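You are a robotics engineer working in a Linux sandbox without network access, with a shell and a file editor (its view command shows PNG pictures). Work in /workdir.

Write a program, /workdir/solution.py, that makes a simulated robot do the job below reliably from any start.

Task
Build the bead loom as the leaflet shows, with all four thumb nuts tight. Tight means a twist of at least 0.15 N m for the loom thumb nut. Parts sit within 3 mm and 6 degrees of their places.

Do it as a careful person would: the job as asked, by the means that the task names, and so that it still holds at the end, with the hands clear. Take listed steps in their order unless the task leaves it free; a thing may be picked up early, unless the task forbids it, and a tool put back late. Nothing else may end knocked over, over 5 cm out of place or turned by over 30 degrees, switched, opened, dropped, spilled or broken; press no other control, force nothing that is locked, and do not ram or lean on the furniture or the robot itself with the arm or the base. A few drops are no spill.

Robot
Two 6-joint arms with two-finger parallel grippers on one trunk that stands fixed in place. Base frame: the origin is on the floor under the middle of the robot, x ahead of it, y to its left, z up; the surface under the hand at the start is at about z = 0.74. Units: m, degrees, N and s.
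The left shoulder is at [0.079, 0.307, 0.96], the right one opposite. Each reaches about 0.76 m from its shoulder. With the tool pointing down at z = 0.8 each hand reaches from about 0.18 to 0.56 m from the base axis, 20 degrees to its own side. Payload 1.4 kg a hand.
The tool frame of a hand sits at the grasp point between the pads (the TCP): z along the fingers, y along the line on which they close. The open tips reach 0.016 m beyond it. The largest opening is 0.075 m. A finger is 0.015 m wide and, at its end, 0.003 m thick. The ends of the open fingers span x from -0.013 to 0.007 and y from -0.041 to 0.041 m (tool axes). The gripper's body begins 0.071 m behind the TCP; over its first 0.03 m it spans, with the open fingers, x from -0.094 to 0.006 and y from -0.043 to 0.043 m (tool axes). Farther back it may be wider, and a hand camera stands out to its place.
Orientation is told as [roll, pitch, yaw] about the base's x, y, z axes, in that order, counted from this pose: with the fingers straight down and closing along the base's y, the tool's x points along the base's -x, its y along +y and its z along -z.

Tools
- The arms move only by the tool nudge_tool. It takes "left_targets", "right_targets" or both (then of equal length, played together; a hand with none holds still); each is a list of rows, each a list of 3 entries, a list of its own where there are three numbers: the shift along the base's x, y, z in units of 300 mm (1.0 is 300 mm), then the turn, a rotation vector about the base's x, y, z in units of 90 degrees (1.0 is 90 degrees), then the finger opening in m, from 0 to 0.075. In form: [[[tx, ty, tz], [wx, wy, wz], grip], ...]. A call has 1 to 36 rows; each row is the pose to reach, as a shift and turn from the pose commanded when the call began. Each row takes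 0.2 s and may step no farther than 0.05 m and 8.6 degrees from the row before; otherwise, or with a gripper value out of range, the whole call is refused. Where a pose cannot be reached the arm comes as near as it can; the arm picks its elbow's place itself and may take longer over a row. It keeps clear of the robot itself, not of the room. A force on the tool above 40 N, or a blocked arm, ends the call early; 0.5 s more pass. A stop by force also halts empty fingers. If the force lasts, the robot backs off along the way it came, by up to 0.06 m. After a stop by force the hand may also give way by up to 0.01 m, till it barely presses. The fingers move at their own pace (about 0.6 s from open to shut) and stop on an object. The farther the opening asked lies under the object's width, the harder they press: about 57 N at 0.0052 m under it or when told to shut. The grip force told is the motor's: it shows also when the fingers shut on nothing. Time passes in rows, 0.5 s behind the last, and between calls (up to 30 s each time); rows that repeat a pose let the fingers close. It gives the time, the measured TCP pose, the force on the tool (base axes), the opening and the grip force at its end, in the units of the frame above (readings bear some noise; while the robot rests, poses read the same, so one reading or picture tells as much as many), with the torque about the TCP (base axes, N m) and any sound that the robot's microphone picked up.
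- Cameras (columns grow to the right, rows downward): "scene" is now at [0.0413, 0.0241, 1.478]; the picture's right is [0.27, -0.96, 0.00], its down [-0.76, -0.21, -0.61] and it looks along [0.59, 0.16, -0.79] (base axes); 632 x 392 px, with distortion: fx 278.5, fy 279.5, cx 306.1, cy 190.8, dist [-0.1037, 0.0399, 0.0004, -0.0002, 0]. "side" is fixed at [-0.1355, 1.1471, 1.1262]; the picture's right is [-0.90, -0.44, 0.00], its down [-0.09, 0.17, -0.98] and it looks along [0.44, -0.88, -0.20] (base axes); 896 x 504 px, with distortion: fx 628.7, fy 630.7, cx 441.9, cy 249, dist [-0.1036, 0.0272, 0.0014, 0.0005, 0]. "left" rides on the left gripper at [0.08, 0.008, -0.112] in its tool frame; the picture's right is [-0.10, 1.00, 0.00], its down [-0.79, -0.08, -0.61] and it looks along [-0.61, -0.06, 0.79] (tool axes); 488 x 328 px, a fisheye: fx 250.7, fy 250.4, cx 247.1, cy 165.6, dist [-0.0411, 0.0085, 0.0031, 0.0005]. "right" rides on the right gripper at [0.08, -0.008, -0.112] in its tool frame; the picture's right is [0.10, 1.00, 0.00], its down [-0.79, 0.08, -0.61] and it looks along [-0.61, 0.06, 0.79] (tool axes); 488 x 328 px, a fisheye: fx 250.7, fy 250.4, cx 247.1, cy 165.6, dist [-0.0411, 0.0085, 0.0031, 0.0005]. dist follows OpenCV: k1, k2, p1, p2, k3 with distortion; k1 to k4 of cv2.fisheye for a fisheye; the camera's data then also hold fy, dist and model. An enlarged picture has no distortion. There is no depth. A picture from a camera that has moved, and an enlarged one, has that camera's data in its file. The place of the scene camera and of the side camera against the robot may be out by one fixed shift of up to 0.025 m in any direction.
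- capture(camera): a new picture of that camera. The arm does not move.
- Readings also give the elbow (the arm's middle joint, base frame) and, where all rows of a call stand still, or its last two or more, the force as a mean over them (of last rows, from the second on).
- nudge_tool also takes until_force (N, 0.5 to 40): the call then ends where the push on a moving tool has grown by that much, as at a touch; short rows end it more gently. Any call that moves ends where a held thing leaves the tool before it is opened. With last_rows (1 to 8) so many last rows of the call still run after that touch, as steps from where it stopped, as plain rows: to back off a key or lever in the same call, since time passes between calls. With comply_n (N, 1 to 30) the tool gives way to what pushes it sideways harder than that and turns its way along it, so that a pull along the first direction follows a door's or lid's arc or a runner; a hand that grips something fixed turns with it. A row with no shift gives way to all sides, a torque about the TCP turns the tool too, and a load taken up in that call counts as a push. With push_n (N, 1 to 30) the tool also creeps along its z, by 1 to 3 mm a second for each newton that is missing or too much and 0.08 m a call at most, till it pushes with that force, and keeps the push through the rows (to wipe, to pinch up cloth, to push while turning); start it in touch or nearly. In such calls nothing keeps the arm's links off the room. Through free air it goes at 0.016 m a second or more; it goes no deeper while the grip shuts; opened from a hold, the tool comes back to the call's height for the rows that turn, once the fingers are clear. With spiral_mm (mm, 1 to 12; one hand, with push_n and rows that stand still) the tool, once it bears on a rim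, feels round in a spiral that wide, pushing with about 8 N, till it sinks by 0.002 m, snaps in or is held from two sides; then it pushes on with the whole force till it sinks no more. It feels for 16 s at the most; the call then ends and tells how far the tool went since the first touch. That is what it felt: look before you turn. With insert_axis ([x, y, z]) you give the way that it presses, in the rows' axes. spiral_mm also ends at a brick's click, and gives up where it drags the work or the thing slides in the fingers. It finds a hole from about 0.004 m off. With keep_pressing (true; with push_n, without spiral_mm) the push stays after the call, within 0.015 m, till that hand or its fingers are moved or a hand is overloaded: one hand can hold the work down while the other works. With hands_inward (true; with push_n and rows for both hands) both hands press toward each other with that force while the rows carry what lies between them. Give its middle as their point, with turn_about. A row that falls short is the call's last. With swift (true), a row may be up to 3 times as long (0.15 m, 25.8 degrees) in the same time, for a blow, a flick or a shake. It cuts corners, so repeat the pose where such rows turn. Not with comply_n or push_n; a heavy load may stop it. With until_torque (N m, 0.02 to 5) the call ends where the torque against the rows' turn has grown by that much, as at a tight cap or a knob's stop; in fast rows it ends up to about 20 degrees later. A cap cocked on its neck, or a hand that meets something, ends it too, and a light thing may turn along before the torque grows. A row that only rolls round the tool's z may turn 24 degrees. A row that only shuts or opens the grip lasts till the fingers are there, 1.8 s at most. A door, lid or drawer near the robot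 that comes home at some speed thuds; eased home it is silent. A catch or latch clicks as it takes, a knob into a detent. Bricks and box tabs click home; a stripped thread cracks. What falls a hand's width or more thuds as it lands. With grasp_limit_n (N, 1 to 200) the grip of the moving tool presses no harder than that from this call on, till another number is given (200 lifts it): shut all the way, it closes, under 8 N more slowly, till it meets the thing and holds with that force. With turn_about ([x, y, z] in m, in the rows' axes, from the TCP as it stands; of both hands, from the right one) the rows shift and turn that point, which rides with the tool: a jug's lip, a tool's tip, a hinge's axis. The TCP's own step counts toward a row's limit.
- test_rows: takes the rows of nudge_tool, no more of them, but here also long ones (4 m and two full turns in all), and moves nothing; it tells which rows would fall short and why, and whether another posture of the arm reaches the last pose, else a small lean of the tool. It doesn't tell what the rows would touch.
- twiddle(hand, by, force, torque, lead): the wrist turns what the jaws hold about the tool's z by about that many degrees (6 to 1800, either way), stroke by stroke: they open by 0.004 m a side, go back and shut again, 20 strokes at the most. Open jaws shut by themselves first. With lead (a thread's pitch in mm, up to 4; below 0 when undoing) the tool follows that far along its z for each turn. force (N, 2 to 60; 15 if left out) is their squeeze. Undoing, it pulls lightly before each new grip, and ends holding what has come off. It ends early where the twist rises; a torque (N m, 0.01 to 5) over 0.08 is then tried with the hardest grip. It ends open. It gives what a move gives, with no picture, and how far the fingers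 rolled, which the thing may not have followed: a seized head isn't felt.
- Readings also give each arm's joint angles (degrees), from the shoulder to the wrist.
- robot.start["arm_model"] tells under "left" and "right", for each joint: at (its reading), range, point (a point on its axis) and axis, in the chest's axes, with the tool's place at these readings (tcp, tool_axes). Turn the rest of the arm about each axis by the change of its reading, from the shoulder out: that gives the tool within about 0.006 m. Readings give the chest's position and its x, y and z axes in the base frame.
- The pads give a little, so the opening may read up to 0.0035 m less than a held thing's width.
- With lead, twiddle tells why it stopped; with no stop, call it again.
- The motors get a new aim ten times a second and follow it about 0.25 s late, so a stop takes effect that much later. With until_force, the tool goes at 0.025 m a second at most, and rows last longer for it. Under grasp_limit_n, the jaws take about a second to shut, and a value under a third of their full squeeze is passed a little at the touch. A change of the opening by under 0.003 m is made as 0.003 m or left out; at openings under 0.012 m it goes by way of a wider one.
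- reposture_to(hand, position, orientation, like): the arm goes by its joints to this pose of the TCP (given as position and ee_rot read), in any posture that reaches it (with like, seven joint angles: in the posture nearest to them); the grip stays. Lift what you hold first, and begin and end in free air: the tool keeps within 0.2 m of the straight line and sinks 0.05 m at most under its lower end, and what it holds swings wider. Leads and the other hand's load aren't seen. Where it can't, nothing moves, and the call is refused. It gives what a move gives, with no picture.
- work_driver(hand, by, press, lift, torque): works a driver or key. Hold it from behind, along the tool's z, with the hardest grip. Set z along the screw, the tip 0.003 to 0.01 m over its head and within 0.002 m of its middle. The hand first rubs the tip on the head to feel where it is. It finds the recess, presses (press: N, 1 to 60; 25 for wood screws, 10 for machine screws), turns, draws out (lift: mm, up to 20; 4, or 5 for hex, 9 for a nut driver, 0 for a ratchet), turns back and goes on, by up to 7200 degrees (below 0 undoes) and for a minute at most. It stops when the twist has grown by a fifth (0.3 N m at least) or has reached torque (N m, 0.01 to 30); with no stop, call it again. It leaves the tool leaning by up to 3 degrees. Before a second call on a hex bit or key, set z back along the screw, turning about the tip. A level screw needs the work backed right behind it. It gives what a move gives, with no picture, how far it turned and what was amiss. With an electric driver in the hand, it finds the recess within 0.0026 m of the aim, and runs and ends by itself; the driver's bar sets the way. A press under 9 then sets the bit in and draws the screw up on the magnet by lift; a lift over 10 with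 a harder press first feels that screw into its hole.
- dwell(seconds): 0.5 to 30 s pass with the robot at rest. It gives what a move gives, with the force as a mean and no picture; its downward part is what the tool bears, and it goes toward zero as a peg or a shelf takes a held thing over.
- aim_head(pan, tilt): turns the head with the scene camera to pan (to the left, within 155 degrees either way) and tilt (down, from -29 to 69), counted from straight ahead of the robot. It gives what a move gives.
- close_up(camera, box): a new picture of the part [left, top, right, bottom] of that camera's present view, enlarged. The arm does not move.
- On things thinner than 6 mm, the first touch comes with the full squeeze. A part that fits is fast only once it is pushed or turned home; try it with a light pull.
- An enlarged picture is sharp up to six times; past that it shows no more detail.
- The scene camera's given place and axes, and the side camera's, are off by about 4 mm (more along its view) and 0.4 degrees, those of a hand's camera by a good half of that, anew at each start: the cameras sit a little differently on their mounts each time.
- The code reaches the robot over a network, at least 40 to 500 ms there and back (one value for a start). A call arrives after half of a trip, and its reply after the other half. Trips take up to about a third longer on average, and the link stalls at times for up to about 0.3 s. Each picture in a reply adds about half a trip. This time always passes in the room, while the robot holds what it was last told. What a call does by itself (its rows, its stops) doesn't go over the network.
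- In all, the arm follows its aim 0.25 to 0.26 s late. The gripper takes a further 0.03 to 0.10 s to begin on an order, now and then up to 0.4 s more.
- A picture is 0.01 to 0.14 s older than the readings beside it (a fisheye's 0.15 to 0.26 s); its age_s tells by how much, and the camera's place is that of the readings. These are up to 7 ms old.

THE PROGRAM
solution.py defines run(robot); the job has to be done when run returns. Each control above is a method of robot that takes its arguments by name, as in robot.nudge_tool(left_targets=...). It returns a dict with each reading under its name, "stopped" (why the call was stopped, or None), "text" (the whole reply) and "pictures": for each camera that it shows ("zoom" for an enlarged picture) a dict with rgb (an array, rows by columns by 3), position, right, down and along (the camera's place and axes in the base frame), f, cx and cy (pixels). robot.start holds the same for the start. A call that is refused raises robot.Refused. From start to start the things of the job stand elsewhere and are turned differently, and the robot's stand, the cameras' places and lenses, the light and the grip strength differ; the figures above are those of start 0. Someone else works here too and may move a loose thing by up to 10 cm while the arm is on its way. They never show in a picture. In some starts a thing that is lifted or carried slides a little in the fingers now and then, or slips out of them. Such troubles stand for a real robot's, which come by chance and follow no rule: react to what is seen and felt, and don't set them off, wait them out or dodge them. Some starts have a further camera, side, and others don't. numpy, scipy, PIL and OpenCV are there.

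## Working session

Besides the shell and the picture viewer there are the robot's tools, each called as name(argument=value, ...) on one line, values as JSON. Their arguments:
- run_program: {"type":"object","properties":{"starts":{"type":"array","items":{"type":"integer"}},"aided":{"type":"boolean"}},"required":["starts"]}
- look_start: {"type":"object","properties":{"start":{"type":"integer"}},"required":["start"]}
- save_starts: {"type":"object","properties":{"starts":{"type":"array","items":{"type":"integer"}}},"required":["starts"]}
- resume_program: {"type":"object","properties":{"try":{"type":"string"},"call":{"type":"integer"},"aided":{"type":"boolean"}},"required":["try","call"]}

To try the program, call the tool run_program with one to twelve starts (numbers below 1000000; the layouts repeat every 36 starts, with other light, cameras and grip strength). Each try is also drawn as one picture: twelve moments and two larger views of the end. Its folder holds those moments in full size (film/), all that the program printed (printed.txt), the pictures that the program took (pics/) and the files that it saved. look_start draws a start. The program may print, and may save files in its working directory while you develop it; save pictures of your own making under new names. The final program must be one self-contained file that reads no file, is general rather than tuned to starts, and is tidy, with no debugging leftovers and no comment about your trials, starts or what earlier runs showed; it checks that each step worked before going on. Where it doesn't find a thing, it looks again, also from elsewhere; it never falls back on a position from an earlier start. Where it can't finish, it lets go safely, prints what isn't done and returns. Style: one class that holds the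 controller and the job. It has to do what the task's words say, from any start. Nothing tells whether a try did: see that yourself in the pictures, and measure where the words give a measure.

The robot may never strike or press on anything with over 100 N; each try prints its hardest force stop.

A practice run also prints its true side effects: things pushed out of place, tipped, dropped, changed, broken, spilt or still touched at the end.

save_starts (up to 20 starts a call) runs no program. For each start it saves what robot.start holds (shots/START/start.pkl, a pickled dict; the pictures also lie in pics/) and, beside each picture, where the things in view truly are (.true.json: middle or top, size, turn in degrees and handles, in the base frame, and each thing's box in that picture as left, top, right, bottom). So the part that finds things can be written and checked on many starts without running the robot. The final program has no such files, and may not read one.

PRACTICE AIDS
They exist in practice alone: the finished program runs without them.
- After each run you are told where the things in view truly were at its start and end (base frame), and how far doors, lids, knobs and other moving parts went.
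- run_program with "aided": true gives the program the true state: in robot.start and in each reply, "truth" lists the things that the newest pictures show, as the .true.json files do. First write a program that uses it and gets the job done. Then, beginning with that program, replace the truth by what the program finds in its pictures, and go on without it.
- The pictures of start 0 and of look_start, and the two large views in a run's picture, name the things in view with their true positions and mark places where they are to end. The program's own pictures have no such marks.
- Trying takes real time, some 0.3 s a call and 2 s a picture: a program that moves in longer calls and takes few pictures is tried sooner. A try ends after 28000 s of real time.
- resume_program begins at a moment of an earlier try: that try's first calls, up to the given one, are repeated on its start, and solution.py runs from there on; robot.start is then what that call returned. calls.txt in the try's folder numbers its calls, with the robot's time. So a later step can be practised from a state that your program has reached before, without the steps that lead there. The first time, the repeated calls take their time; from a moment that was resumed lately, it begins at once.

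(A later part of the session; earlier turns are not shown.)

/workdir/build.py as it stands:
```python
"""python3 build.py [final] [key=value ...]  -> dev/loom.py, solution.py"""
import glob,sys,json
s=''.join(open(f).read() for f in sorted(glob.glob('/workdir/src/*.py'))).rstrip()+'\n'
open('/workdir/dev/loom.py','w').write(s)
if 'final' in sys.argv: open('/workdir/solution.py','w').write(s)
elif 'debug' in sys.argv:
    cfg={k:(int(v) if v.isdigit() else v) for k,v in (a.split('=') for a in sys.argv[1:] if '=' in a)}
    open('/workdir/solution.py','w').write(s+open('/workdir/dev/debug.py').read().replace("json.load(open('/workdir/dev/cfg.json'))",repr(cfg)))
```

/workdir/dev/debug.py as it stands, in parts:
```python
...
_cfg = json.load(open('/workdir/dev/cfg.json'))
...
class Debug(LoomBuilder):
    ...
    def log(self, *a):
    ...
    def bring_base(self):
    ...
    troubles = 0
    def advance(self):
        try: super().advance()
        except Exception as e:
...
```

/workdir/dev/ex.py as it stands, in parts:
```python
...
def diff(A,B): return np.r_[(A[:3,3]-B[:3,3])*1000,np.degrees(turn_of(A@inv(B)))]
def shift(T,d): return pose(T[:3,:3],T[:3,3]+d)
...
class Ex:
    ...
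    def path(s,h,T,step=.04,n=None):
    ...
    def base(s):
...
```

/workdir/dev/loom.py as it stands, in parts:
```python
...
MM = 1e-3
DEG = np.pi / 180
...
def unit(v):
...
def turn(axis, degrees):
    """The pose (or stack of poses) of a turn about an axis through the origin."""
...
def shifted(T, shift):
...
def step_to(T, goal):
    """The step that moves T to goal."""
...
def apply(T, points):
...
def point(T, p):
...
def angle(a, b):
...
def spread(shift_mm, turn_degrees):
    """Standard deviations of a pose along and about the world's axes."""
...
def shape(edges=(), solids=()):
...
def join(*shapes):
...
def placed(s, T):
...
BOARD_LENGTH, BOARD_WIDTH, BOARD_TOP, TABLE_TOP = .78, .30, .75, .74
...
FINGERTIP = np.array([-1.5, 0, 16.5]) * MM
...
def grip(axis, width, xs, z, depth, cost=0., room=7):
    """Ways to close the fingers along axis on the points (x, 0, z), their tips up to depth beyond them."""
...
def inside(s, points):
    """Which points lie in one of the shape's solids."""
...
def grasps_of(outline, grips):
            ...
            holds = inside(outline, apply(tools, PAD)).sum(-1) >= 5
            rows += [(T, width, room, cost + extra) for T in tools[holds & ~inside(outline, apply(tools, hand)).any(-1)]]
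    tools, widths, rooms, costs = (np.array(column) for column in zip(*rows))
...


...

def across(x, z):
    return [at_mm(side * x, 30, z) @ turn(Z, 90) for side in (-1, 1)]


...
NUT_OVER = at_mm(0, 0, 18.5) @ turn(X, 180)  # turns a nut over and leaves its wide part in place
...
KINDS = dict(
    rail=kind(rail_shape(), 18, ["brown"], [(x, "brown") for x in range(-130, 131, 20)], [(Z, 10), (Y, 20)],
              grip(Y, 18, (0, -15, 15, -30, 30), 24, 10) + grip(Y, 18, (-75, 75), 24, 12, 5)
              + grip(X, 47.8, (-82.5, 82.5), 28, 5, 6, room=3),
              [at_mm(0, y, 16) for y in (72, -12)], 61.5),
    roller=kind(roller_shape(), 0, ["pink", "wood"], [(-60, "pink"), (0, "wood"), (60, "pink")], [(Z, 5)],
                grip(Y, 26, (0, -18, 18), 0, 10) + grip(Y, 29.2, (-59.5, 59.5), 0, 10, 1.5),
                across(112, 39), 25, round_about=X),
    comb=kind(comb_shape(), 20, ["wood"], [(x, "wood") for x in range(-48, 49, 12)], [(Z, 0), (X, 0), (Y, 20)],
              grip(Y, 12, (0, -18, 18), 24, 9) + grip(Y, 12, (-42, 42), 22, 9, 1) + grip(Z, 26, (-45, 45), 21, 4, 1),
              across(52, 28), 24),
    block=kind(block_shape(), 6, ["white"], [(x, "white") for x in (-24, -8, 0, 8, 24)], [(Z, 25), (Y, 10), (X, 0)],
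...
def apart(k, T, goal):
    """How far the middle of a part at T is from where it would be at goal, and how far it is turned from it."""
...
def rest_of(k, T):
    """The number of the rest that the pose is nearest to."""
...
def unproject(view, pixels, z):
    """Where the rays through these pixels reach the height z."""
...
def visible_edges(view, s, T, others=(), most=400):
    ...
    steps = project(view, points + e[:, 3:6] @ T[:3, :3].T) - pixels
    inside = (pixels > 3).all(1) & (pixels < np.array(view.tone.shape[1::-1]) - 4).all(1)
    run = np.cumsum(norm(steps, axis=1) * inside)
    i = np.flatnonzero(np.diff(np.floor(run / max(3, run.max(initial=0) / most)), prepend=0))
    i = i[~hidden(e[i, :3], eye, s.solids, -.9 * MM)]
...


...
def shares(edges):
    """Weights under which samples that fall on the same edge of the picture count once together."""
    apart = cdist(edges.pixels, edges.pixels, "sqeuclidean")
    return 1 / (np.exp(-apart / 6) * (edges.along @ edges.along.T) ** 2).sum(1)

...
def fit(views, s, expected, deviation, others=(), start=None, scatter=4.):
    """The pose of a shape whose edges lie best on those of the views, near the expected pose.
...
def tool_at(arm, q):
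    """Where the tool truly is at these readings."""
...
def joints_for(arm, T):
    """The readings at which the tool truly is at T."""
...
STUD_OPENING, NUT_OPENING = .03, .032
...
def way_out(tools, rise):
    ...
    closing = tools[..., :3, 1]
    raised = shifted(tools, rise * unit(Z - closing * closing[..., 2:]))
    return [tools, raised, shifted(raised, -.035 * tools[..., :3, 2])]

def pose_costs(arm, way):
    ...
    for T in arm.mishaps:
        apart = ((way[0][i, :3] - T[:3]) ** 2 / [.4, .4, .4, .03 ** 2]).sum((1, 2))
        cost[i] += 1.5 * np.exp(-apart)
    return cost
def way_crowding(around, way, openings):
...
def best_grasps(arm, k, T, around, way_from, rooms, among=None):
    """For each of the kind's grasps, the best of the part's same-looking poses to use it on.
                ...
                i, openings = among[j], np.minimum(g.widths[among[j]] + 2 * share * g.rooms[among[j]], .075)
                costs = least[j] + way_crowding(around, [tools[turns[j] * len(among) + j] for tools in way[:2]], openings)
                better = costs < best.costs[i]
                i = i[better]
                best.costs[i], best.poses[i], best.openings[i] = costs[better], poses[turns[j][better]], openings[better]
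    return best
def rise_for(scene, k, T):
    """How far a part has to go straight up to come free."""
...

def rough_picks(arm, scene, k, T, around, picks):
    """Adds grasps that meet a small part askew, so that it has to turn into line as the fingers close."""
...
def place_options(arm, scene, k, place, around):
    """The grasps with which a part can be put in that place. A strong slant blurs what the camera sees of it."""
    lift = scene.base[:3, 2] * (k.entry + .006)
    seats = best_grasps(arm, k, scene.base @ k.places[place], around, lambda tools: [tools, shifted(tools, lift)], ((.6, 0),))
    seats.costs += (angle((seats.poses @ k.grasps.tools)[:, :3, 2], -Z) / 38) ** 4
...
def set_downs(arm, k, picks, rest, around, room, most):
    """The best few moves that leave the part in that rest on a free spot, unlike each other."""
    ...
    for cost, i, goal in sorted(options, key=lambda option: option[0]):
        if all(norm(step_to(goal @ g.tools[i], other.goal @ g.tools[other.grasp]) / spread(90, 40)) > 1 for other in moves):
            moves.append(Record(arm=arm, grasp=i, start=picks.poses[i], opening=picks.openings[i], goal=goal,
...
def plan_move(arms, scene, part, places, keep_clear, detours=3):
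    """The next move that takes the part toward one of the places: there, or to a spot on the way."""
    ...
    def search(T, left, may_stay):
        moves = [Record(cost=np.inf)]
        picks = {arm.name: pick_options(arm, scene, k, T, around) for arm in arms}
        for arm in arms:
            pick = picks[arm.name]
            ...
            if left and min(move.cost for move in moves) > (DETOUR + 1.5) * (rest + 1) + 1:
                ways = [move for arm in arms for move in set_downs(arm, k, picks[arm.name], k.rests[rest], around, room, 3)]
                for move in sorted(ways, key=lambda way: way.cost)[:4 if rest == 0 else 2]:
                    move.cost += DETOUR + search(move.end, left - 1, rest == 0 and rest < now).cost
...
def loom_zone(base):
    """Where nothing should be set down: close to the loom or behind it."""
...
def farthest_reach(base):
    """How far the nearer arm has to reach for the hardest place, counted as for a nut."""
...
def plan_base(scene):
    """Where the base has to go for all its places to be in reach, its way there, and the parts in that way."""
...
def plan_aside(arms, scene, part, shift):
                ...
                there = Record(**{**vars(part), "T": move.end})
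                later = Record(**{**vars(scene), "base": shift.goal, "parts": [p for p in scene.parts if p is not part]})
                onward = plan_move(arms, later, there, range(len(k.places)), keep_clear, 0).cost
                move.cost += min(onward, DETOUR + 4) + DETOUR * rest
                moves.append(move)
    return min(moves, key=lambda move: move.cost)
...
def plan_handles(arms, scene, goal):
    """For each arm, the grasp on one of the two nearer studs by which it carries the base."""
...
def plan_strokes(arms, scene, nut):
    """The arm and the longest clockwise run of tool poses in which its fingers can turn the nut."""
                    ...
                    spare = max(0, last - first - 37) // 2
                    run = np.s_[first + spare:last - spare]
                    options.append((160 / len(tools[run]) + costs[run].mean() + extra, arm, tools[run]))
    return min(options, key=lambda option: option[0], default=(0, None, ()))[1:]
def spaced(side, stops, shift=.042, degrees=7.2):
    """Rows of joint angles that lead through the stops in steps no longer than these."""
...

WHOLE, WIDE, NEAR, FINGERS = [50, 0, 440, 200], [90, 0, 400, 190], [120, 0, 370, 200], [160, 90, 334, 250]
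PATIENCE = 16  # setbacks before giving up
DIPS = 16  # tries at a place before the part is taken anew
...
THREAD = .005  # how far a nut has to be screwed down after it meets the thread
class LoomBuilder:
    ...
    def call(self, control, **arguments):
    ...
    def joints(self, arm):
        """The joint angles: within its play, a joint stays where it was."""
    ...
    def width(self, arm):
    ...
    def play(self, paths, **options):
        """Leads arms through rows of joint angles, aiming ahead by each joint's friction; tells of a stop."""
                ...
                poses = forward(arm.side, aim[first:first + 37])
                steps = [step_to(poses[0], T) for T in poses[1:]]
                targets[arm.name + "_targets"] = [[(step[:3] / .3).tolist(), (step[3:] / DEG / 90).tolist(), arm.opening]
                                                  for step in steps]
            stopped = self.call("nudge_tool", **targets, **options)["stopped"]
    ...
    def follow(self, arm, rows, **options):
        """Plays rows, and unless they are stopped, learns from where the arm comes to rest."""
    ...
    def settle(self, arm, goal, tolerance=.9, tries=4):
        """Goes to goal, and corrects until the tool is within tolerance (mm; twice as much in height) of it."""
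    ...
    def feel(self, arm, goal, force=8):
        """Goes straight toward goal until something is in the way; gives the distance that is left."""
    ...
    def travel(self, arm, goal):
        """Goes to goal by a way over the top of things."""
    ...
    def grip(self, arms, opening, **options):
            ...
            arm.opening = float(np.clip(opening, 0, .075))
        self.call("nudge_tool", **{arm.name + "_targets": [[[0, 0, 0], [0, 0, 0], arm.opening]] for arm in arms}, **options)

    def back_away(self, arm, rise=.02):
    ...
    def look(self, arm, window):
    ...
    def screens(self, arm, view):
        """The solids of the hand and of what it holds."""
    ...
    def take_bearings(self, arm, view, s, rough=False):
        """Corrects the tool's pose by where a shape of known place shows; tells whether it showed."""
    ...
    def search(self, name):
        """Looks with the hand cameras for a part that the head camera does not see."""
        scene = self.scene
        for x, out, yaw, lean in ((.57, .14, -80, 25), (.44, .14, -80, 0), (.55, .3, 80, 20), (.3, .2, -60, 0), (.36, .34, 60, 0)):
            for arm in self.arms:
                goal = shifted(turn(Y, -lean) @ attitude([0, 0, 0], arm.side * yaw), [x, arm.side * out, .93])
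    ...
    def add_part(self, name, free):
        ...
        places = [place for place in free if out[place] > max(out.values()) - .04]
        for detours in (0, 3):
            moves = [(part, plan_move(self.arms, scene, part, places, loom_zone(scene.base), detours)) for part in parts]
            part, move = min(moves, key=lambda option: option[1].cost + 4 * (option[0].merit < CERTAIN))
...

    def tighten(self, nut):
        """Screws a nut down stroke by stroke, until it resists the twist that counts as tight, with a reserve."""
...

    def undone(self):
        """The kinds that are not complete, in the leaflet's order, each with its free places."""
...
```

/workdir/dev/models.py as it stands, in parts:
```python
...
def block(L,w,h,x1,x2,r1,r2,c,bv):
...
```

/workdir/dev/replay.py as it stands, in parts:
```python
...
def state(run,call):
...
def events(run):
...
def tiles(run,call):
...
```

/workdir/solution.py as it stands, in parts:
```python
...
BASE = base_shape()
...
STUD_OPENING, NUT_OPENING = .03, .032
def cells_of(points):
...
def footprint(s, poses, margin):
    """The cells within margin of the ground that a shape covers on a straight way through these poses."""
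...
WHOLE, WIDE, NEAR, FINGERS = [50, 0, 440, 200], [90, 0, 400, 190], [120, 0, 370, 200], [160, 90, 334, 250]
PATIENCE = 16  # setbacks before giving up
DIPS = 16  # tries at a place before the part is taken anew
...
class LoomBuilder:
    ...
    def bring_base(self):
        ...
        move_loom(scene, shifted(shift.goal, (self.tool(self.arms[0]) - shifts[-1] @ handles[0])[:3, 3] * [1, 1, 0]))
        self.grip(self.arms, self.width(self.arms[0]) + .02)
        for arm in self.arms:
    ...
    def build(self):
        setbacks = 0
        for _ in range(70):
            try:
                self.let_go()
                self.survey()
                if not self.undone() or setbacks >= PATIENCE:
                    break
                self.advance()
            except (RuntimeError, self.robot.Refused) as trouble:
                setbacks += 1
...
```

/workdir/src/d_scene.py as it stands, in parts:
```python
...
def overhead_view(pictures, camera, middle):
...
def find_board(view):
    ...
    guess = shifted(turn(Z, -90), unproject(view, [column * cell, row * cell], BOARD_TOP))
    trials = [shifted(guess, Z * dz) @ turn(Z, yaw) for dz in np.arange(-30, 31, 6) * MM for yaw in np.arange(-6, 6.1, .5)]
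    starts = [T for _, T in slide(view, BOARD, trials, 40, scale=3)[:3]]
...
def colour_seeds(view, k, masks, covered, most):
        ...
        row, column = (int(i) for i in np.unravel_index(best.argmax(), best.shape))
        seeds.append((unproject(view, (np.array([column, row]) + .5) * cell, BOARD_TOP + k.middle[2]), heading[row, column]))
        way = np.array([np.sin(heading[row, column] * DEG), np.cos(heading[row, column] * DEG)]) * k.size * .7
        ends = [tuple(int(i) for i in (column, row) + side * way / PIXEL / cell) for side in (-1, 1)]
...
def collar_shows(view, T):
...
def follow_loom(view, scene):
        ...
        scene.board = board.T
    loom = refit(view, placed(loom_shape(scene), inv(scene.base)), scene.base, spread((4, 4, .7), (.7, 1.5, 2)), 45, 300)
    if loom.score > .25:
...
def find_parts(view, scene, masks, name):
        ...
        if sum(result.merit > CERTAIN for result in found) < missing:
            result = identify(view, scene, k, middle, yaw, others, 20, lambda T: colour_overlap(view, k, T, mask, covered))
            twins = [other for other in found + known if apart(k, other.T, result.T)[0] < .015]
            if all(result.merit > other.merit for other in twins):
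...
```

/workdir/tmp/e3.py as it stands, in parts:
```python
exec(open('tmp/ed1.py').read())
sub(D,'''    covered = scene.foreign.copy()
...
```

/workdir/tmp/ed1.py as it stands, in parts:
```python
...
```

View /workdir/tmp/o.png

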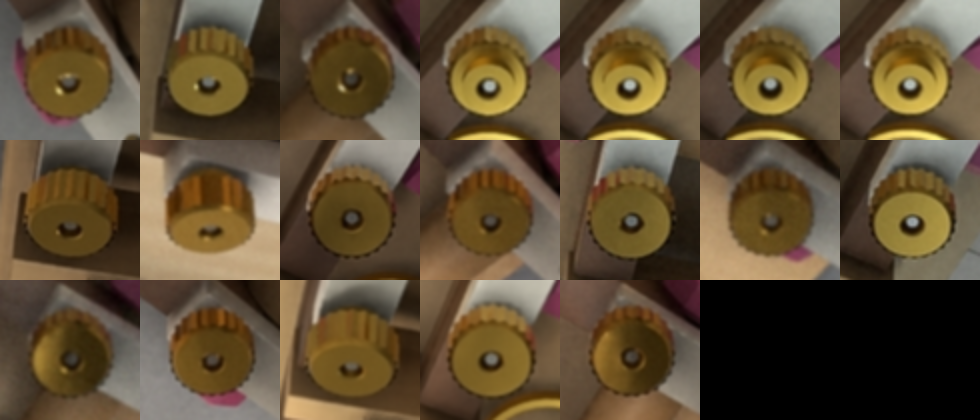

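```bash
cd /workdir; export OMP_NUM_THREADS=1 OPENBLAS_NUM_THREADS=1; cat > tmp/e4.py <<'EOF'
exec(open('tmp/ed1.py').read())
between(F,'    def tighten(self','    def undone(self','''    def approach_nut(self, nut):
        """Puts open fingers around a nut; gives the arm and the joint angles along a stroke that turns it."""
        arm, tools = plan_strokes(self.arms, self.scene, nut)
        if len(tools) < 6:
            raise RuntimeError("there is no room to turn a nut")
        loom, above = loom_shape(self.scene, nut), shifted(tools, .018 * Z)
        marks, corrections = [len(tools) - 1, len(tools) // 2, 0], []
        arm.opening = NUT_OPENING
        self.travel(arm, shifted(above[-1], .012 * Z))
        for before, i in zip(marks[:1] + marks, marks):
            self.follow(arm, spaced(arm.side, [self.joints(arm), *joints_for(arm, above[np.r_[before:i:-3, i]])]))
            if not self.take_bearings(arm, self.look(arm, NEAR), loom):
                raise RuntimeError("the loom is not where it was")
            corrections.append(joints_for(arm, tools[i]))
        rows = joints_for(arm, tools)
        corrections = np.array(corrections) - rows[marks]
        rows += np.array([np.interp(np.arange(len(tools)), marks[::-1], column[::-1]) for column in corrections.T]).T
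        if self.feel(arm, tools[0]) > .003:
            raise RuntimeError("the fingers met something on their way to a nut")
        return arm, rows

    def screw_down(self, arm, rows):
        """Turns a nut stroke by stroke; tells whether it came to resist well over the twist that counts as tight."""
        firm = False
        for _ in range(4 + int(3200 / 5 / len(rows))):
            self.grip([arm], 0, grasp_limit_n=200 if firm else 45)
            if not .016 < self.width(arm) < .023:
                raise RuntimeError("the fingers did not close on a nut as expected")
            if firm:
                stopped = self.play([(arm, spaced(arm.side, rows[:13], degrees=3))], until_torque=.25)
            else:
                stopped = self.play([(arm, rows[np.r_[1:len(rows) - 1:3, -1]])], until_torque=.15, swift=True)
            self.grip([arm], NUT_OPENING)
            if firm and stopped:
                return True
            firm, reached = stopped, np.abs(rows - self.joints(arm)).sum(1).argmin()
            self.follow(arm, rows[np.r_[reached:0:-3, 0]], swift=True)
            self.settle(arm, tool_at(arm, rows[0]), 2.5, 2)
        return False

    def tighten(self, nut):
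        """Screws a nut down, and looks whether it has reached its block."""
        arm, rows = self.approach_nut(nut)
        resists = self.screw_down(arm, rows)
        self.back_away(arm)
        view = self.look(arm, NEAR)
        seat = self.scene.base @ KINDS["nut"].places[nut.place]
        if self.take_bearings(arm, view, loom_shape(self.scene, nut)):
            trials = [fit([view], KINDS["nut"].shape, T, spread((.5, .5, 3), .5), self.screens(arm, view))
                      for T in (seat, shifted(seat, THREAD * Z))]
            nut.T = max(trials, key=lambda result: result.gain).T
            if not resists and collar_shows(view, nut.T):
                nut.T, nut.place, nut.score, nut.merit = nut.T @ NUT_OVER, None, 0, 1
                raise RuntimeError("a nut sits upside down")
        if not resists or nut.T[2, 3] - seat[2, 3] > .002:
            raise RuntimeError("a nut is not tight yet")
        self.tight.add(nut.place)

''')
# tidy
sub(B,'''            rows += [(T, width, room, cost + extra) for T in tools[holds & ~inside(outline, apply(tools, hand)).any(-1)]]''',
'''            clear = ~inside(outline, apply(tools, hand)).any(-1)
            rows += [(T, width, room, cost + extra) for T in tools[holds & clear]]''')
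sub(D,'''    trials = [shifted(guess, Z * dz) @ turn(Z, yaw) for dz in np.arange(-30, 31, 6) * MM for yaw in np.arange(-6, 6.1, .5)]''',
'''    trials = [shifted(guess, Z * dz * MM) @ turn(Z, yaw) for dz in range(-30, 31, 6) for yaw in np.arange(-6, 6.1, .5)]''')
sub(D,'''        seeds.append((unproject(view, (np.array([column, row]) + .5) * cell, BOARD_TOP + k.middle[2]), heading[row, column]))
        way = np.array([np.sin(heading[row, column] * DEG), np.cos(heading[row, column] * DEG)]) * k.size * .7''',
'''        yaw = heading[row, column]
        seeds.append((unproject(view, (np.array([column, row]) + .5) * cell, BOARD_TOP + k.middle[2]), yaw))
        way = np.array([np.sin(yaw * DEG), np.cos(yaw * DEG)]) * k.size * .7''')
sub(D,'''    loom = refit(view, placed(loom_shape(scene), inv(scene.base)), scene.base, spread((4, 4, .7), (.7, 1.5, 2)), 45, 300)''',
'''    built = placed(loom_shape(scene), inv(scene.base))
    loom = refit(view, built, scene.base, spread((4, 4, .7), (.7, 1.5, 2)), 45, 300)''')
sub(D,'''            result = identify(view, scene, k, middle, yaw, others, 20, lambda T: colour_overlap(view, k, T, mask, covered))''',
'''            result = identify(view, scene, k, middle, yaw, others, 20,
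                              lambda T: colour_overlap(view, k, T, mask, covered))''')
sub(E,'''                costs = least[j] + way_crowding(around, [tools[turns[j] * len(among) + j] for tools in way[:2]], openings)
                better = costs < best.costs[i]
                i = i[better]
                best.costs[i], best.poses[i], best.openings[i] = costs[better], poses[turns[j][better]], openings[better]''',
'''                near = [tools[turns[j] * len(among) + j] for tools in way[:2]]
                costs = least[j] + way_crowding(around, near, openings)
                better = costs < best.costs[i]
                i, j = i[better], j[better]
                best.costs[i], best.poses[i], best.openings[i] = costs[better], poses[turns[j]], openings[better]''')
sub(E,'''    lift = scene.base[:3, 2] * (k.entry + .006)
    seats = best_grasps(arm, k, scene.base @ k.places[place], around, lambda tools: [tools, shifted(tools, lift)], ((.6, 0),))''',
'''    goal, lift = scene.base @ k.places[place], scene.base[:3, 2] * (k.entry + .006)
    seats = best_grasps(arm, k, goal, around, lambda tools: [tools, shifted(tools, lift)], ((.6, 0),))''')
sub(E,'''        if all(norm(step_to(goal @ g.tools[i], other.goal @ g.tools[other.grasp]) / spread(90, 40)) > 1 for other in moves):''',
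'''        taken = [other.goal @ g.tools[other.grasp] for other in moves]
        if all(norm(step_to(goal @ g.tools[i], tool) / spread(90, 40)) > 1 for tool in taken):''')
sub(E,'''                ways = [move for arm in arms for move in set_downs(arm, k, picks[arm.name], k.rests[rest], around, room, 3)]''',
'''                ways = [move for arm in arms
                        for move in set_downs(arm, k, picks[arm.name], k.rests[rest], around, room, 3)]''')
sub(E,'''    moves = [Record(cost=np.inf)]
    for arm in arms:
        picks = pick_options''','''    later = Record(**{**vars(scene), "base": shift.goal, "parts": [p for p in scene.parts if p is not part]})
    moves = [Record(cost=np.inf)]
    for arm in arms:
        picks = pick_options''')
sub(E,'''                later = Record(**{**vars(scene), "base": shift.goal, "parts": [p for p in scene.parts if p is not part]})
                onward''','''                onward''')
sub(F,'''                targets[arm.name + "_targets"] = [[(step[:3] / .3).tolist(), (step[3:] / DEG / 90).tolist(), arm.opening]
                                                  for step in steps]''',
'''                targets[arm.name + "_targets"] = [[step[:3].tolist(), step[3:].tolist(), arm.opening] for step in steps]''')
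sub(F,'steps = [step_to(poses[0], T) for T in poses[1:]]','steps = [step_to(poses[0], T) / ROW_UNITS for T in poses[1:]]')
sub(F,'PATIENCE = 16','ROW_UNITS = spread(300, 90)\nPATIENCE = 16')
sub(F,'''        self.call("nudge_tool", **{arm.name + "_targets": [[[0, 0, 0], [0, 0, 0], arm.opening]] for arm in arms}, **options)''',
'''        targets = {arm.name + "_targets": [[[0, 0, 0], [0, 0, 0], arm.opening]] for arm in arms}
        self.call("nudge_tool", **targets, **options)''')
sub(F,'''(.55, .3, 80, 20), (.3, .2, -60, 0), (.36, .34, 60, 0)):''','''(.55, .3, 80, 20), (.3, .2, -60, 0),
                                  (.36, .34, 60, 0)):''')
sub(F,'''        for detours in (0, 3):
            moves = [(part, plan_move(self.arms, scene, part, places, loom_zone(scene.base), detours)) for part in parts]''',
'''        keep_clear = loom_zone(scene.base)
        for detours in (0, 3):
            moves = [(part, plan_move(self.arms, scene, part, places, keep_clear, detours)) for part in parts]''')
sub(F,'''WHOLE, WIDE, NEAR, FINGERS = [50''','''# The parts of a hand camera's picture that are enlarged.
WHOLE, WIDE, NEAR, FINGERS = [50''')
s=open(E).read()
s=s.replace('rough_picks(arm, scene, k,','rough_picks(arm, k,')
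s=s.replace('''    raised = shifted(tools, rise * unit(Z - closing * closing[..., 2:]))
    return [tools, raised, shifted(raised, -.035 * tools[..., :3, 2])]''','''    above = shifted(tools, rise * unit(Z - closing * closing[..., 2:]))
    return [tools, above, shifted(above, -.035 * tools[..., :3, 2])]''')
s=s.replace('''        apart = ((way[0][i, :3] - T[:3]) ** 2 / [.4, .4, .4, .03 ** 2]).sum((1, 2))
        cost[i] += 1.5 * np.exp(-apart)''','''        unlike = ((way[0][i, :3] - T[:3]) ** 2 / [.4, .4, .4, .03 ** 2]).sum((1, 2))
        cost[i] += 1.5 * np.exp(-unlike)''')
s=s.replace('''                    run = np.s_[first + spare:last - spare]
                    options.append((160 / len(tools[run]) + costs[run].mean() + extra, arm, tools[run]))''','''                    stroke = np.s_[first + spare:last - spare]
                    options.append((160 / len(tools[stroke]) + costs[stroke].mean() + extra, arm, tools[stroke]))''')
open(E,'w').write(s)
sub(C,'''    inside = (pixels > 3).all(1) & (pixels < np.array(view.tone.shape[1::-1]) - 4).all(1)
    run = np.cumsum(norm(steps, axis=1) * inside)
    i = np.flatnonzero(np.diff(np.floor(run / max(3, run.max(initial=0) / most)), prepend=0))''',
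'''    in_view = (pixels > 3).all(1) & (pixels < np.array(view.tone.shape[1::-1]) - 4).all(1)
    length = np.cumsum(norm(steps, axis=1) * in_view)
    i = np.flatnonzero(np.diff(np.floor(length / max(3, length.max(initial=0) / most)), prepend=0))''')
sub(C,'''    apart = cdist(edges.pixels, edges.pixels, "sqeuclidean")
    return 1 / (np.exp(-apart / 6)''','''    squares = cdist(edges.pixels, edges.pixels, "sqeuclidean")
    return 1 / (np.exp(-squares / 6)''')
sub(B,'def across(x, z):\n','def crosswise(x, z):\n    """The two places of a part that lies across the rails."""\n')
sub(B,'across(112, 39)','crosswise(112, 39)');sub(B,'across(52, 28)','crosswise(52, 28)')
EOF
python3 tmp/e4.py && python3 build.py && python3 tmp/lint.py
cat > tmp/q12.py <<'EOF'
import sys;sys.path.insert(0,'dev');sys.path.insert(0,'tmp')
from replay import *
from n2 import hv
k=KINDS['nut'];run='032_start50'
b=state(run,790);nut=[p for p in b.scene.parts if p.kind=='nut' and p.place is not None and p.place not in b.tight][0]
arm,tools=plan_strokes(b.arms,b.scene,nut);arm.drift=np.eye(4)
v=hv(arm,run,798,.032);b.take_bearings(arm,v,loom_shape(b.scene,nut))
seat=b.scene.base@k.places[nut.place];place=nut.place
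nut.T=max((fit([v],k.shape,T,spread((.5,.5,3),.5),b.screens(arm,v)) for T in (seat,shifted(seat,THREAD*Z))),key=lambda r:r.gain).T
print(collar_shows(v,nut.T))
nut.T, nut.place, nut.score, nut.merit = nut.T @ NUT_OVER, None, 0, 1
S=b.scene;c=min(c for c,w,r in events(run) if w=='SURVEY' and c>798);ov=overhead_view(tiles(run,c),S.head,S.middle)
print('still',still_there(ov,S,nut,.5))
m=plan_move(b.arms,S,nut,[place],loom_zone(S.base),3);print(m.cost,m.arm.name,m.place,m.goal[:3,3],rest_of(k,m.end),rise_for(S,k,nut.T))
g=examine(v,S,nut,b.screens(arm,v));print(g.score,apart(k,g.T,nut.T),rest_of(k,g.T))
EOF
python3 tmp/q12.py
```

```text
unused run
2049 lines; >120: 0
True
still True
9.29906242435411 right None [ 0.48 -0.31  0.76] 2 0.02
0.5165090898480298 (np.float64(0.0008691046339575185), np.float64(0.6950774107253662)) 3
```

```bash
cd /workdir; export OMP_NUM_THREADS=1 OPENBLAS_NUM_THREADS=1; cat tmp/det.sh tmp/pl.sh; bash tmp/det.sh 2>&1 | tail -30 | cut -c1-200
```

```text
cd /workdir;export OMP_NUM_THREADS=1 OPENBLAS_NUM_THREADS=1;python3 tmp/s4.py 0 1 2 3 4 5 6 7 > tmp/o1.txt & python3 tmp/s4.py 8 9 13 15 16 17 18 19 > tmp/o2.txt; wait; cat tmp/o1.txt tmp/o2.txt
cd /workdir;export OMP_NUM_THREADS=1 OPENBLAS_NUM_THREADS=1;python3 tmp/plan_all.py 0 1 2 3 4 5 6 7 > tmp/o1.txt 2>&1 & python3 tmp/plan_all.py 8 9 13 15 16 17 18 19 > tmp/o2.txt 2>&1; wait; cat tmp/o1.txt tmp/o2.txt
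0 0.5979930594345463 16 16 5+8s 
1 0.6005189717062346 16 16 4+9s 
2 0.6211453133468647 16 16 5+8s 
3 0.584604911406252 16 16 3+6s roller [-8. -3.  4.] tilt 3/9 s0.56 m0.93
4 0.5903735745185422 16 16 3+8s 
5 0.5821137689318562 16 16 3+6s 
6 0.5625753706219045 16 16 3+7s comb [ 2.  2. -0.] tilt 2/2 s0.39 m0.75
7 0.5893646826609528 16 16 3+6s nut [1. 0. 1.] tilt 8/0 s0.60 m0.92
8 0.6064167438329446 16 16 5+9s 
9 0.589817044253072 16 16 4+9s 
13 0.5801314230927525 16 16 4+8s 
15 0.5851980484998637 16 16 3+7s 
16 0.6078425664304367 16 16 3+6s roller [ 3. -2. -6.] tilt 2/9 s0.56 m0.91
17 0.601613656313402 16 16 3+6s 
18 0.5773123924708985 16 15 3+9s nut [-1.  0. -0.] tilt 1/0 s0.60 m0.71
19 0.5964947738161611 16 16 3+7s 
```

```bash
cd /workdir; export OMP_NUM_THREADS=1 OPENBLAS_NUM_THREADS=1; cat tmp/s4.py; bash tmp/pl.sh 2>&1 | cut -c1-220 | tail -40
```

```text
import sys;sys.path.insert(0,'dev')
from dbg import *;from data import *
import time,pickle
for n in map(int,sys.argv[1:]) if sys.argv[1:] else ALL:
    sc,tiles,tr,r=survey(n);t0=time.time()
    mid=find_board(overhead_view(tiles,camera_pose(tiles[0]),(.5,.02))).T[:2,3]
    S=first_scene(tiles,mid);v=overhead_view(tiles,S.head,mid);ok=follow_loom(v,S);t1=time.time();add_new_parts(v,S)
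    T=true_pose([t for t in tr if t['name']=='loom base'][0]);W=T@inv(S.base)
    W=shifted(turn(Z,np.degrees(np.arctan2(W[1,0],W[0,0]))),[0,0,0]);W[:2,3]=T[:2,3]-point(W,S.base[:3,3])[:2]
    out=[]
    for t in tr:
        name=NAMES[t['name']]
        if name=='base': continue
        k=KINDS[name];c=(k.shape.edges[:,:3].max(0)+k.shape.edges[:,:3].min(0))/2
        ps=[p for p in S.parts if p.kind==name]
        if not ps: out.append(name+' MISSING');continue
        p=min(ps,key=lambda p:norm(point(W@p.T,c)-t['centre']));e=(point(W@p.T,c)-t['centre'])*1000
        tilt=angle(p.T[:3,2],Z)
        if name in('block','spool'): tilt=min(tilt,180-tilt);t['tilt']=min(t['tilt'],180-t['tilt'])
        if norm(e)>4.5 or (abs(tilt-t['tilt'])>7 and name!='roller') or p.merit<.76: out.append(f"{name} {e.round(0)} tilt {tilt:.0f}/{t['tilt']} s{p.score:.2f} m{p.merit:.2f}")
    print(n,ok,len(S.parts),sum(still_there(v,S,p,.5) for p in S.parts),f'{t1-t0:.0f}+{time.time()-t1:.0f}s','; '.join(out),flush=True)
    S.board=W@S.board;S.base=W@S.base;S.leaflet=None if S.leaflet is None else W@S.leaflet
    for p in S.parts: p.T=W@p.T
    pickle.dump(S,open(f'tmp/scene{n}.pkl','wb'))
0 22s spo~R BASE T37 T37 T37 T37
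1 21s dis~L BASE T34 T33 T37 T38
2 37s spo~R BASE com~L(11) com~L(5) T37 T37 T37 T37
3 22s spo~R BASE rol1R(4) T38 T38 T38 nut~L(5) T38
4 20s BASE T38 T34 T38 T38
5 35s dis~L spo~R BASE rol0R(3) rol~L(5) blo1R(4) T38 T33 T38 nut~L(11) nut~L(6) T38
6 31s spo~R nut~L dis~L BASE blo2L(3) blo3R(5) T31 T31 T38 T38
7 24s spo~R dis~L BASE T37 T37 T37 T37
8 60s spo~R dis~L nut~L BASE blo0L(7) blo~R(6) blo~L(11) blo~L(5) T31 T31 T38 T38
9 37s spo~R dis~L BASE blo~L(6) T31 T31 T38 T38
13 31s nut~L spo~R BASE T37 T37 T37 T37
15 24s spo~R BASE rol0L(6) T31 T31 T38 T38
16 23s spo~R BASE blo~R(6) T38 T32 T38 T38
17 24s spo~R BASE rol1R(10) T38 T32 T38 T38
18 25s dis~L spo~R BASE blo1L(3) T37 T37 T37 T37
19 22s spo~R BASE blo2L(5) blo~R(7) T37 T37 T37 nut2L(3) T37
```

```bash
cd /workdir; export OMP_NUM_THREADS=1 OPENBLAS_NUM_THREADS=1; cat > tmp/q13.py <<'EOF'
import sys;sys.path.insert(0,'dev')
from replay import *
import copy
for run in ('032_start21','032_start51'):
  cs=sorted(int(re.search(r'state(\d+)',f).group(1)) for f in glob.glob(f'runs/{run}/state*.pkl'))
  seen=set()
  for c in cs[2:]:
    b=state(run,c);n=sum(p.place is not None for p in b.scene.parts)
    if (n,len(b.tight)) in seen or n not in(1,2,4,6,8,10,11,12,13,14,15): continue
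    seen.add((n,len(b.tight)));out=[]
    for d,yaw in (((.05,0),0),((.09,0),5),((0,.08),-10),((-.04,0),0),((.05,-.06),15)):
        S=copy.deepcopy(b.scene);move_loom(S,shifted(S.base@turn(Z,yaw),[*d,0]))
        need=farthest_reach(S.base)>.533 or S.base[0,3]<.41
        sh=plan_base(S);H=plan_handles(b.arms,S,sh.goal)
        out.append(('N' if need else '-')+f'{len(sh.in_way)}:'+','.join('x' if h is None else f'{point(inv(S.base)@h,FINGERTIP)[2]*1000:.0f}/{angle(h[:3,2],-Z):.0f}' for h in H))
    print(run[4:],c,n,len(b.tight),'nuts at',[p.place for p in b.scene.parts if p.kind=='nut' and p.place is not None],*out)
EOF
python3 tmp/q13.py | cut -c1-200
```

```text
start21 89 1 0 nuts at [] N0:40/5,40/10 N0:40/10,40/15 -0:40/0,40/5 N0:40/0,40/5 N1:40/10,40/10
start21 124 2 0 nuts at [] N0:62/10,62/10 N0:62/15,62/15 -0:62/5,62/10 N0:62/5,62/5 N0:62/10,62/10
start21 177 4 0 nuts at [] N0:62/10,62/10 N0:62/15,62/15 -0:62/5,62/10 N0:62/5,62/5 N0:62/10,62/10
start21 229 6 0 nuts at [] N0:62/10,62/10 N0:62/15,62/20 -0:62/5,62/10 N0:62/5,62/5 N0:62/10,62/10
start21 283 8 0 nuts at [] N0:62/10,62/10 N0:62/15,62/20 -0:62/5,62/10 N0:62/5,62/5 N0:62/10,62/10
start21 331 10 0 nuts at [] N0:70/10,70/10 N0:70/15,70/20 -0:70/5,70/10 N0:70/5,70/5 N0:70/10,70/10
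start21 369 11 0 nuts at [1] N0:70/10,70/10 N0:70/15,70/20 -0:70/5,70/10 N0:70/5,70/5 N0:70/10,70/10
start21 445 11 1 nuts at [1] N0:70/10,70/10 N0:70/15,70/20 -0:70/5,70/10 N0:70/5,70/5 N0:70/10,70/10
start21 472 12 1 nuts at [1, 0] N0:70/10,70/10 N0:70/15,70/20 -0:70/5,70/10 N0:70/5,70/5 N0:70/10,70/10
start21 540 12 2 nuts at [1, 0] N0:70/10,70/10 N0:70/15,70/20 -0:70/5,70/10 N0:70/5,70/5 N0:70/10,70/10
start21 567 13 2 nuts at [1, 3, 0] N0:70/10,70/15 N0:70/15,70/20 -0:70/5,70/10 N0:70/5,70/15 N0:70/10,70/15
start21 635 13 3 nuts at [1, 3, 0] N0:70/10,70/10 N0:70/15,70/20 -0:70/5,70/10 N0:70/5,70/5 N0:70/10,71/30
start21 664 14 3 nuts at [1, 3, 2, 0] N0:70/10,70/15 N0:70/25,72/60 -0:70/5,70/10 N0:70/5,70/15 N0:70/10,71/30
start21 732 14 4 nuts at [1, 3, 2, 0] N0:70/10,70/10 N0:70/15,70/20 -0:70/5,70/10 N0:70/5,70/5 N0:70/10,71/40
start21 759 15 4 nuts at [1, 3, 2, 0] N0:70/10,70/15 N0:70/15,70/20 -0:70/5,70/10 N0:70/5,70/15 N0:70/10,71/40
start51 112 1 0 nuts at [] N0:40/5,40/10 N0:40/10,41/20 -0:40/0,40/10 N0:40/0,40/10 N1:40/5,40/10
start51 137 2 0 nuts at [] N0:62/10,62/15 N0:62/10,62/20 -0:62/5,62/10 N0:62/5,62/10 N0:62/10,62/15
start51 199 4 0 nuts at [] N0:62/10,62/15 N0:62/10,62/20 -0:62/5,62/10 N0:62/5,62/10 N0:62/10,62/15
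start51 249 6 0 nuts at [] N0:62/10,62/15 N0:62/10,62/20 -0:62/5,62/10 N0:62/5,62/10 N0:62/10,62/15
start51 302 8 0 nuts at [] N0:62/10,62/15 N0:62/10,62/20 -0:62/5,62/10 N0:62/5,62/10 N0:62/10,62/15
start51 350 10 0 nuts at [] N0:70/10,70/15 N0:70/10,70/20 -0:70/5,70/15 N0:70/5,70/10 N0:70/10,70/15
start51 378 11 0 nuts at [0] N0:70/10,70/15 N0:70/10,70/20 -0:70/5,70/15 N0:70/5,70/10 N0:70/10,70/15
start51 446 11 1 nuts at [0] N0:70/10,70/15 N0:70/10,70/20 -0:70/5,70/15 N0:70/5,70/10 N0:70/10,70/15
start51 477 12 1 nuts at [0, 1] N0:70/10,70/15 N0:70/10,70/20 -0:70/5,70/15 N0:70/5,70/10 N0:70/10,70/15
start51 567 12 2 nuts at [0, 1] N0:70/10,70/15 N0:70/10,70/20 -0:70/5,70/15 N0:70/5,70/10 N0:70/10,70/15
start51 599 13 2 nuts at [2, 0, 1] N0:70/10,70/15 N0:70/10,70/20 -0:70/5,70/15 N0:70/5,70/10 N0:70/10,70/15
start51 671 13 3 nuts at [2, 0, 1] N0:70/10,70/15 N0:70/20,70/20 -0:70/5,70/15 N0:70/5,70/10 N0:70/10,70/15
start51 699 14 3 nuts at [2, 0, 1, 3] N0:70/10,70/15 N0:70/20,70/20 -0:70/5,70/15 N0:70/5,70/10 N0:70/10,70/15
start51 771 14 4 nuts at [2, 0, 1, 3] N0:70/10,70/15 N0:70/20,70/20 -0:70/5,70/15 N0:70/5,70/10 N0:70/10,70/15
start51 802 15 4 nuts at [2, 0, 1, 3] N0:70/10,70/15 N0:70/20,70/20 -0:70/5,70/15 N0:70/5,70/10 N0:70/10,70/15
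```

```bash
cd /workdir; export OMP_NUM_THREADS=1 OPENBLAS_NUM_THREADS=1; cat > tmp/e5.py <<'EOF'
exec(open('tmp/ed1.py').read())
sub(F,'self.grip(self.arms, self.width(self.arms[0]) + .02)','self.grip(self.arms, STUD_OPENING)')
sub(F,'''        for _ in range(70):
            try:''','''        for step in range(STEPS + 3):
            try:''')
sub(F,'if not self.undone() or setbacks >= PATIENCE:','if not self.undone() or setbacks >= PATIENCE or step >= STEPS:')
sub(F,'except (RuntimeError, self.robot.Refused) as trouble:','except (RuntimeError, ValueError, cv2.error, self.robot.Refused) as trouble:')
sub(F,'PATIENCE = 16  # setbacks before giving up','PATIENCE, STEPS = 16, 70  # setbacks and steps before giving up')
sub('dev/debug.py','''    def advance(self):
        try: super().advance()''','''    shoved = False
    def shove(self):
        global plan_base
        S = self.scene; rng = np.random.default_rng(int(abs(self.robot.start['left_position'][0] * 1e4 + self.robot.start['right_position'][1] * 1e5)))
        stage = rng.choice([4, 8, 10, 12, 13, 14, 14, 15]); n = sum(p.place is not None for p in S.parts)
        if self.shoved or n < stage or len(self.tight) < sum(p.place is not None and p.kind == 'nut' for p in S.parts): return False
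        self.shoved = True; side = rng.choice([-1, 1])
        for d in ((.06, .03 * side), (.06, -.03 * side), (.06, 0), (.04, 0)):
            goal = shifted(turn(Z, 90 * np.sign(S.base[1, 0]) + 5 * side), [S.base[0, 3] + d[0], S.base[1, 3] + d[1], BOARD_TOP])
            sweep = footprint(BASE, [S.base, goal], .012) & ~footprint(BASE, [S.base], .004)
            if not any(sweep[cells_of(apply(p.T, KINDS[p.kind].shape.edges[::3, :3]))].any() for p in S.parts if p.place is None):
                self.log('SHOVE', n, goal[:3, 3] * 1000); real = plan_base; plan_base = lambda scene: Record(goal=goal, sweep=sweep, in_way=[])
                try: self.bring_base()
                finally: plan_base = real
                return True
        return False
    def advance(self):
        try: _cfg.get('shove') and self.shove() or super().advance()''')
EOF
python3 tmp/e5.py && python3 build.py debug shove=1 && python3 tmp/lint.py; rm -rf tmp/src_c10a; cp -r src tmp/src_c10a; python3 -c "
import importlib.util as u;s=u.spec_from_file_location('s','solution.py');m=u.module_from_spec(s);s.loader.exec_module(m);print(m._cfg)"; df -h /workdir | tail -1; cat tmp/lg.py
```

```text
unused run
2049 lines; >120: 0
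{'shove': 1}
/dev/vda        252G  8.5G   73G  11% /
"""compact digest of run logs: python3 tmp/lg.py 019 [start..]"""
import sys,glob,re,numpy as np
for d in sorted(glob.glob(f'runs/{sys.argv[1]}_start*')):
    n=d.split('start')[1]
    if sys.argv[2:] and n not in sys.argv[2:]: continue
    out=[];cur=None;t=0;rep=None
    for l in open(d+'/log.txt'):
        m=re.match(r'\[(\d+)\]\s+(\S+)(.*)',l)
        if not m: continue
        c,w,rest=m.groups()
        if w=='CARRY':
            a=rest.split();arm='L' if ' left ' in rest else 'R';to=re.search(r'-> (\S)',rest).group(1)
            cost=float(re.search(r'cost (\S+)',rest).group(1))
            out.append(f"{a[0][:3]}{to if to!='[' else '~'}{arm}"+(f'(c{cost:.0f})' if cost>3 else ''));cur=c
        elif w=='TIGHTEN': out.append('T'+rest.strip());cur=c;k=0
        elif w=='stroke':
            k+=1;out[-1]=out[-1].split('#')[0]+f'#{k}'
        elif w=='BASE': cur=c
        elif w in('held','world','near') and cur:
            v=np.array(re.search(r'\[(.*?)\]',rest).group(1).split(),float);s=float(rest.split()[0][1:])
            if np.abs(v[:3]).max()>(2 if w=='held' else 4) or np.abs(v[3:]).max()>2 or s<.3: out.append(f'<{c} {w} s{s} {" ".join(f"{x:.0f}" for x in v)}>')
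        elif w=='dip':
            if rest.split()[1]=='ON': out[-1]+='x'
        elif w=='gauge': out[-1]+=f"[{float(rest.split()[2])+1.3:+.0f}]"
        elif w=='sits':
            if 'False' in rest: out[-1]+='!'
        elif w=='spiral': out.append(f'<{c} spiral{"+" if "sank" in rest else "-"}>')
        elif w=='stop' and 'until' not in rest and 'spiral' not in rest: out.append(f'<{c} stop {rest[:70]}>')
        elif w=='SETBACK': out.append(f'!!{c} {rest[15:-2]}!!')
        elif w=='SURVEY':
            t=rest.split()[1];g=rest[rest.index('gone'):]
            if g.strip()!='gone [] new []': out.append(f'{{{c} '+re.sub(r"['\"]|, None|\.\d(?!\d)",'',g).replace('gone [] ','').replace(' new []','')+'}')
    print(f'== {n} t={t}:',' '.join(out))
```

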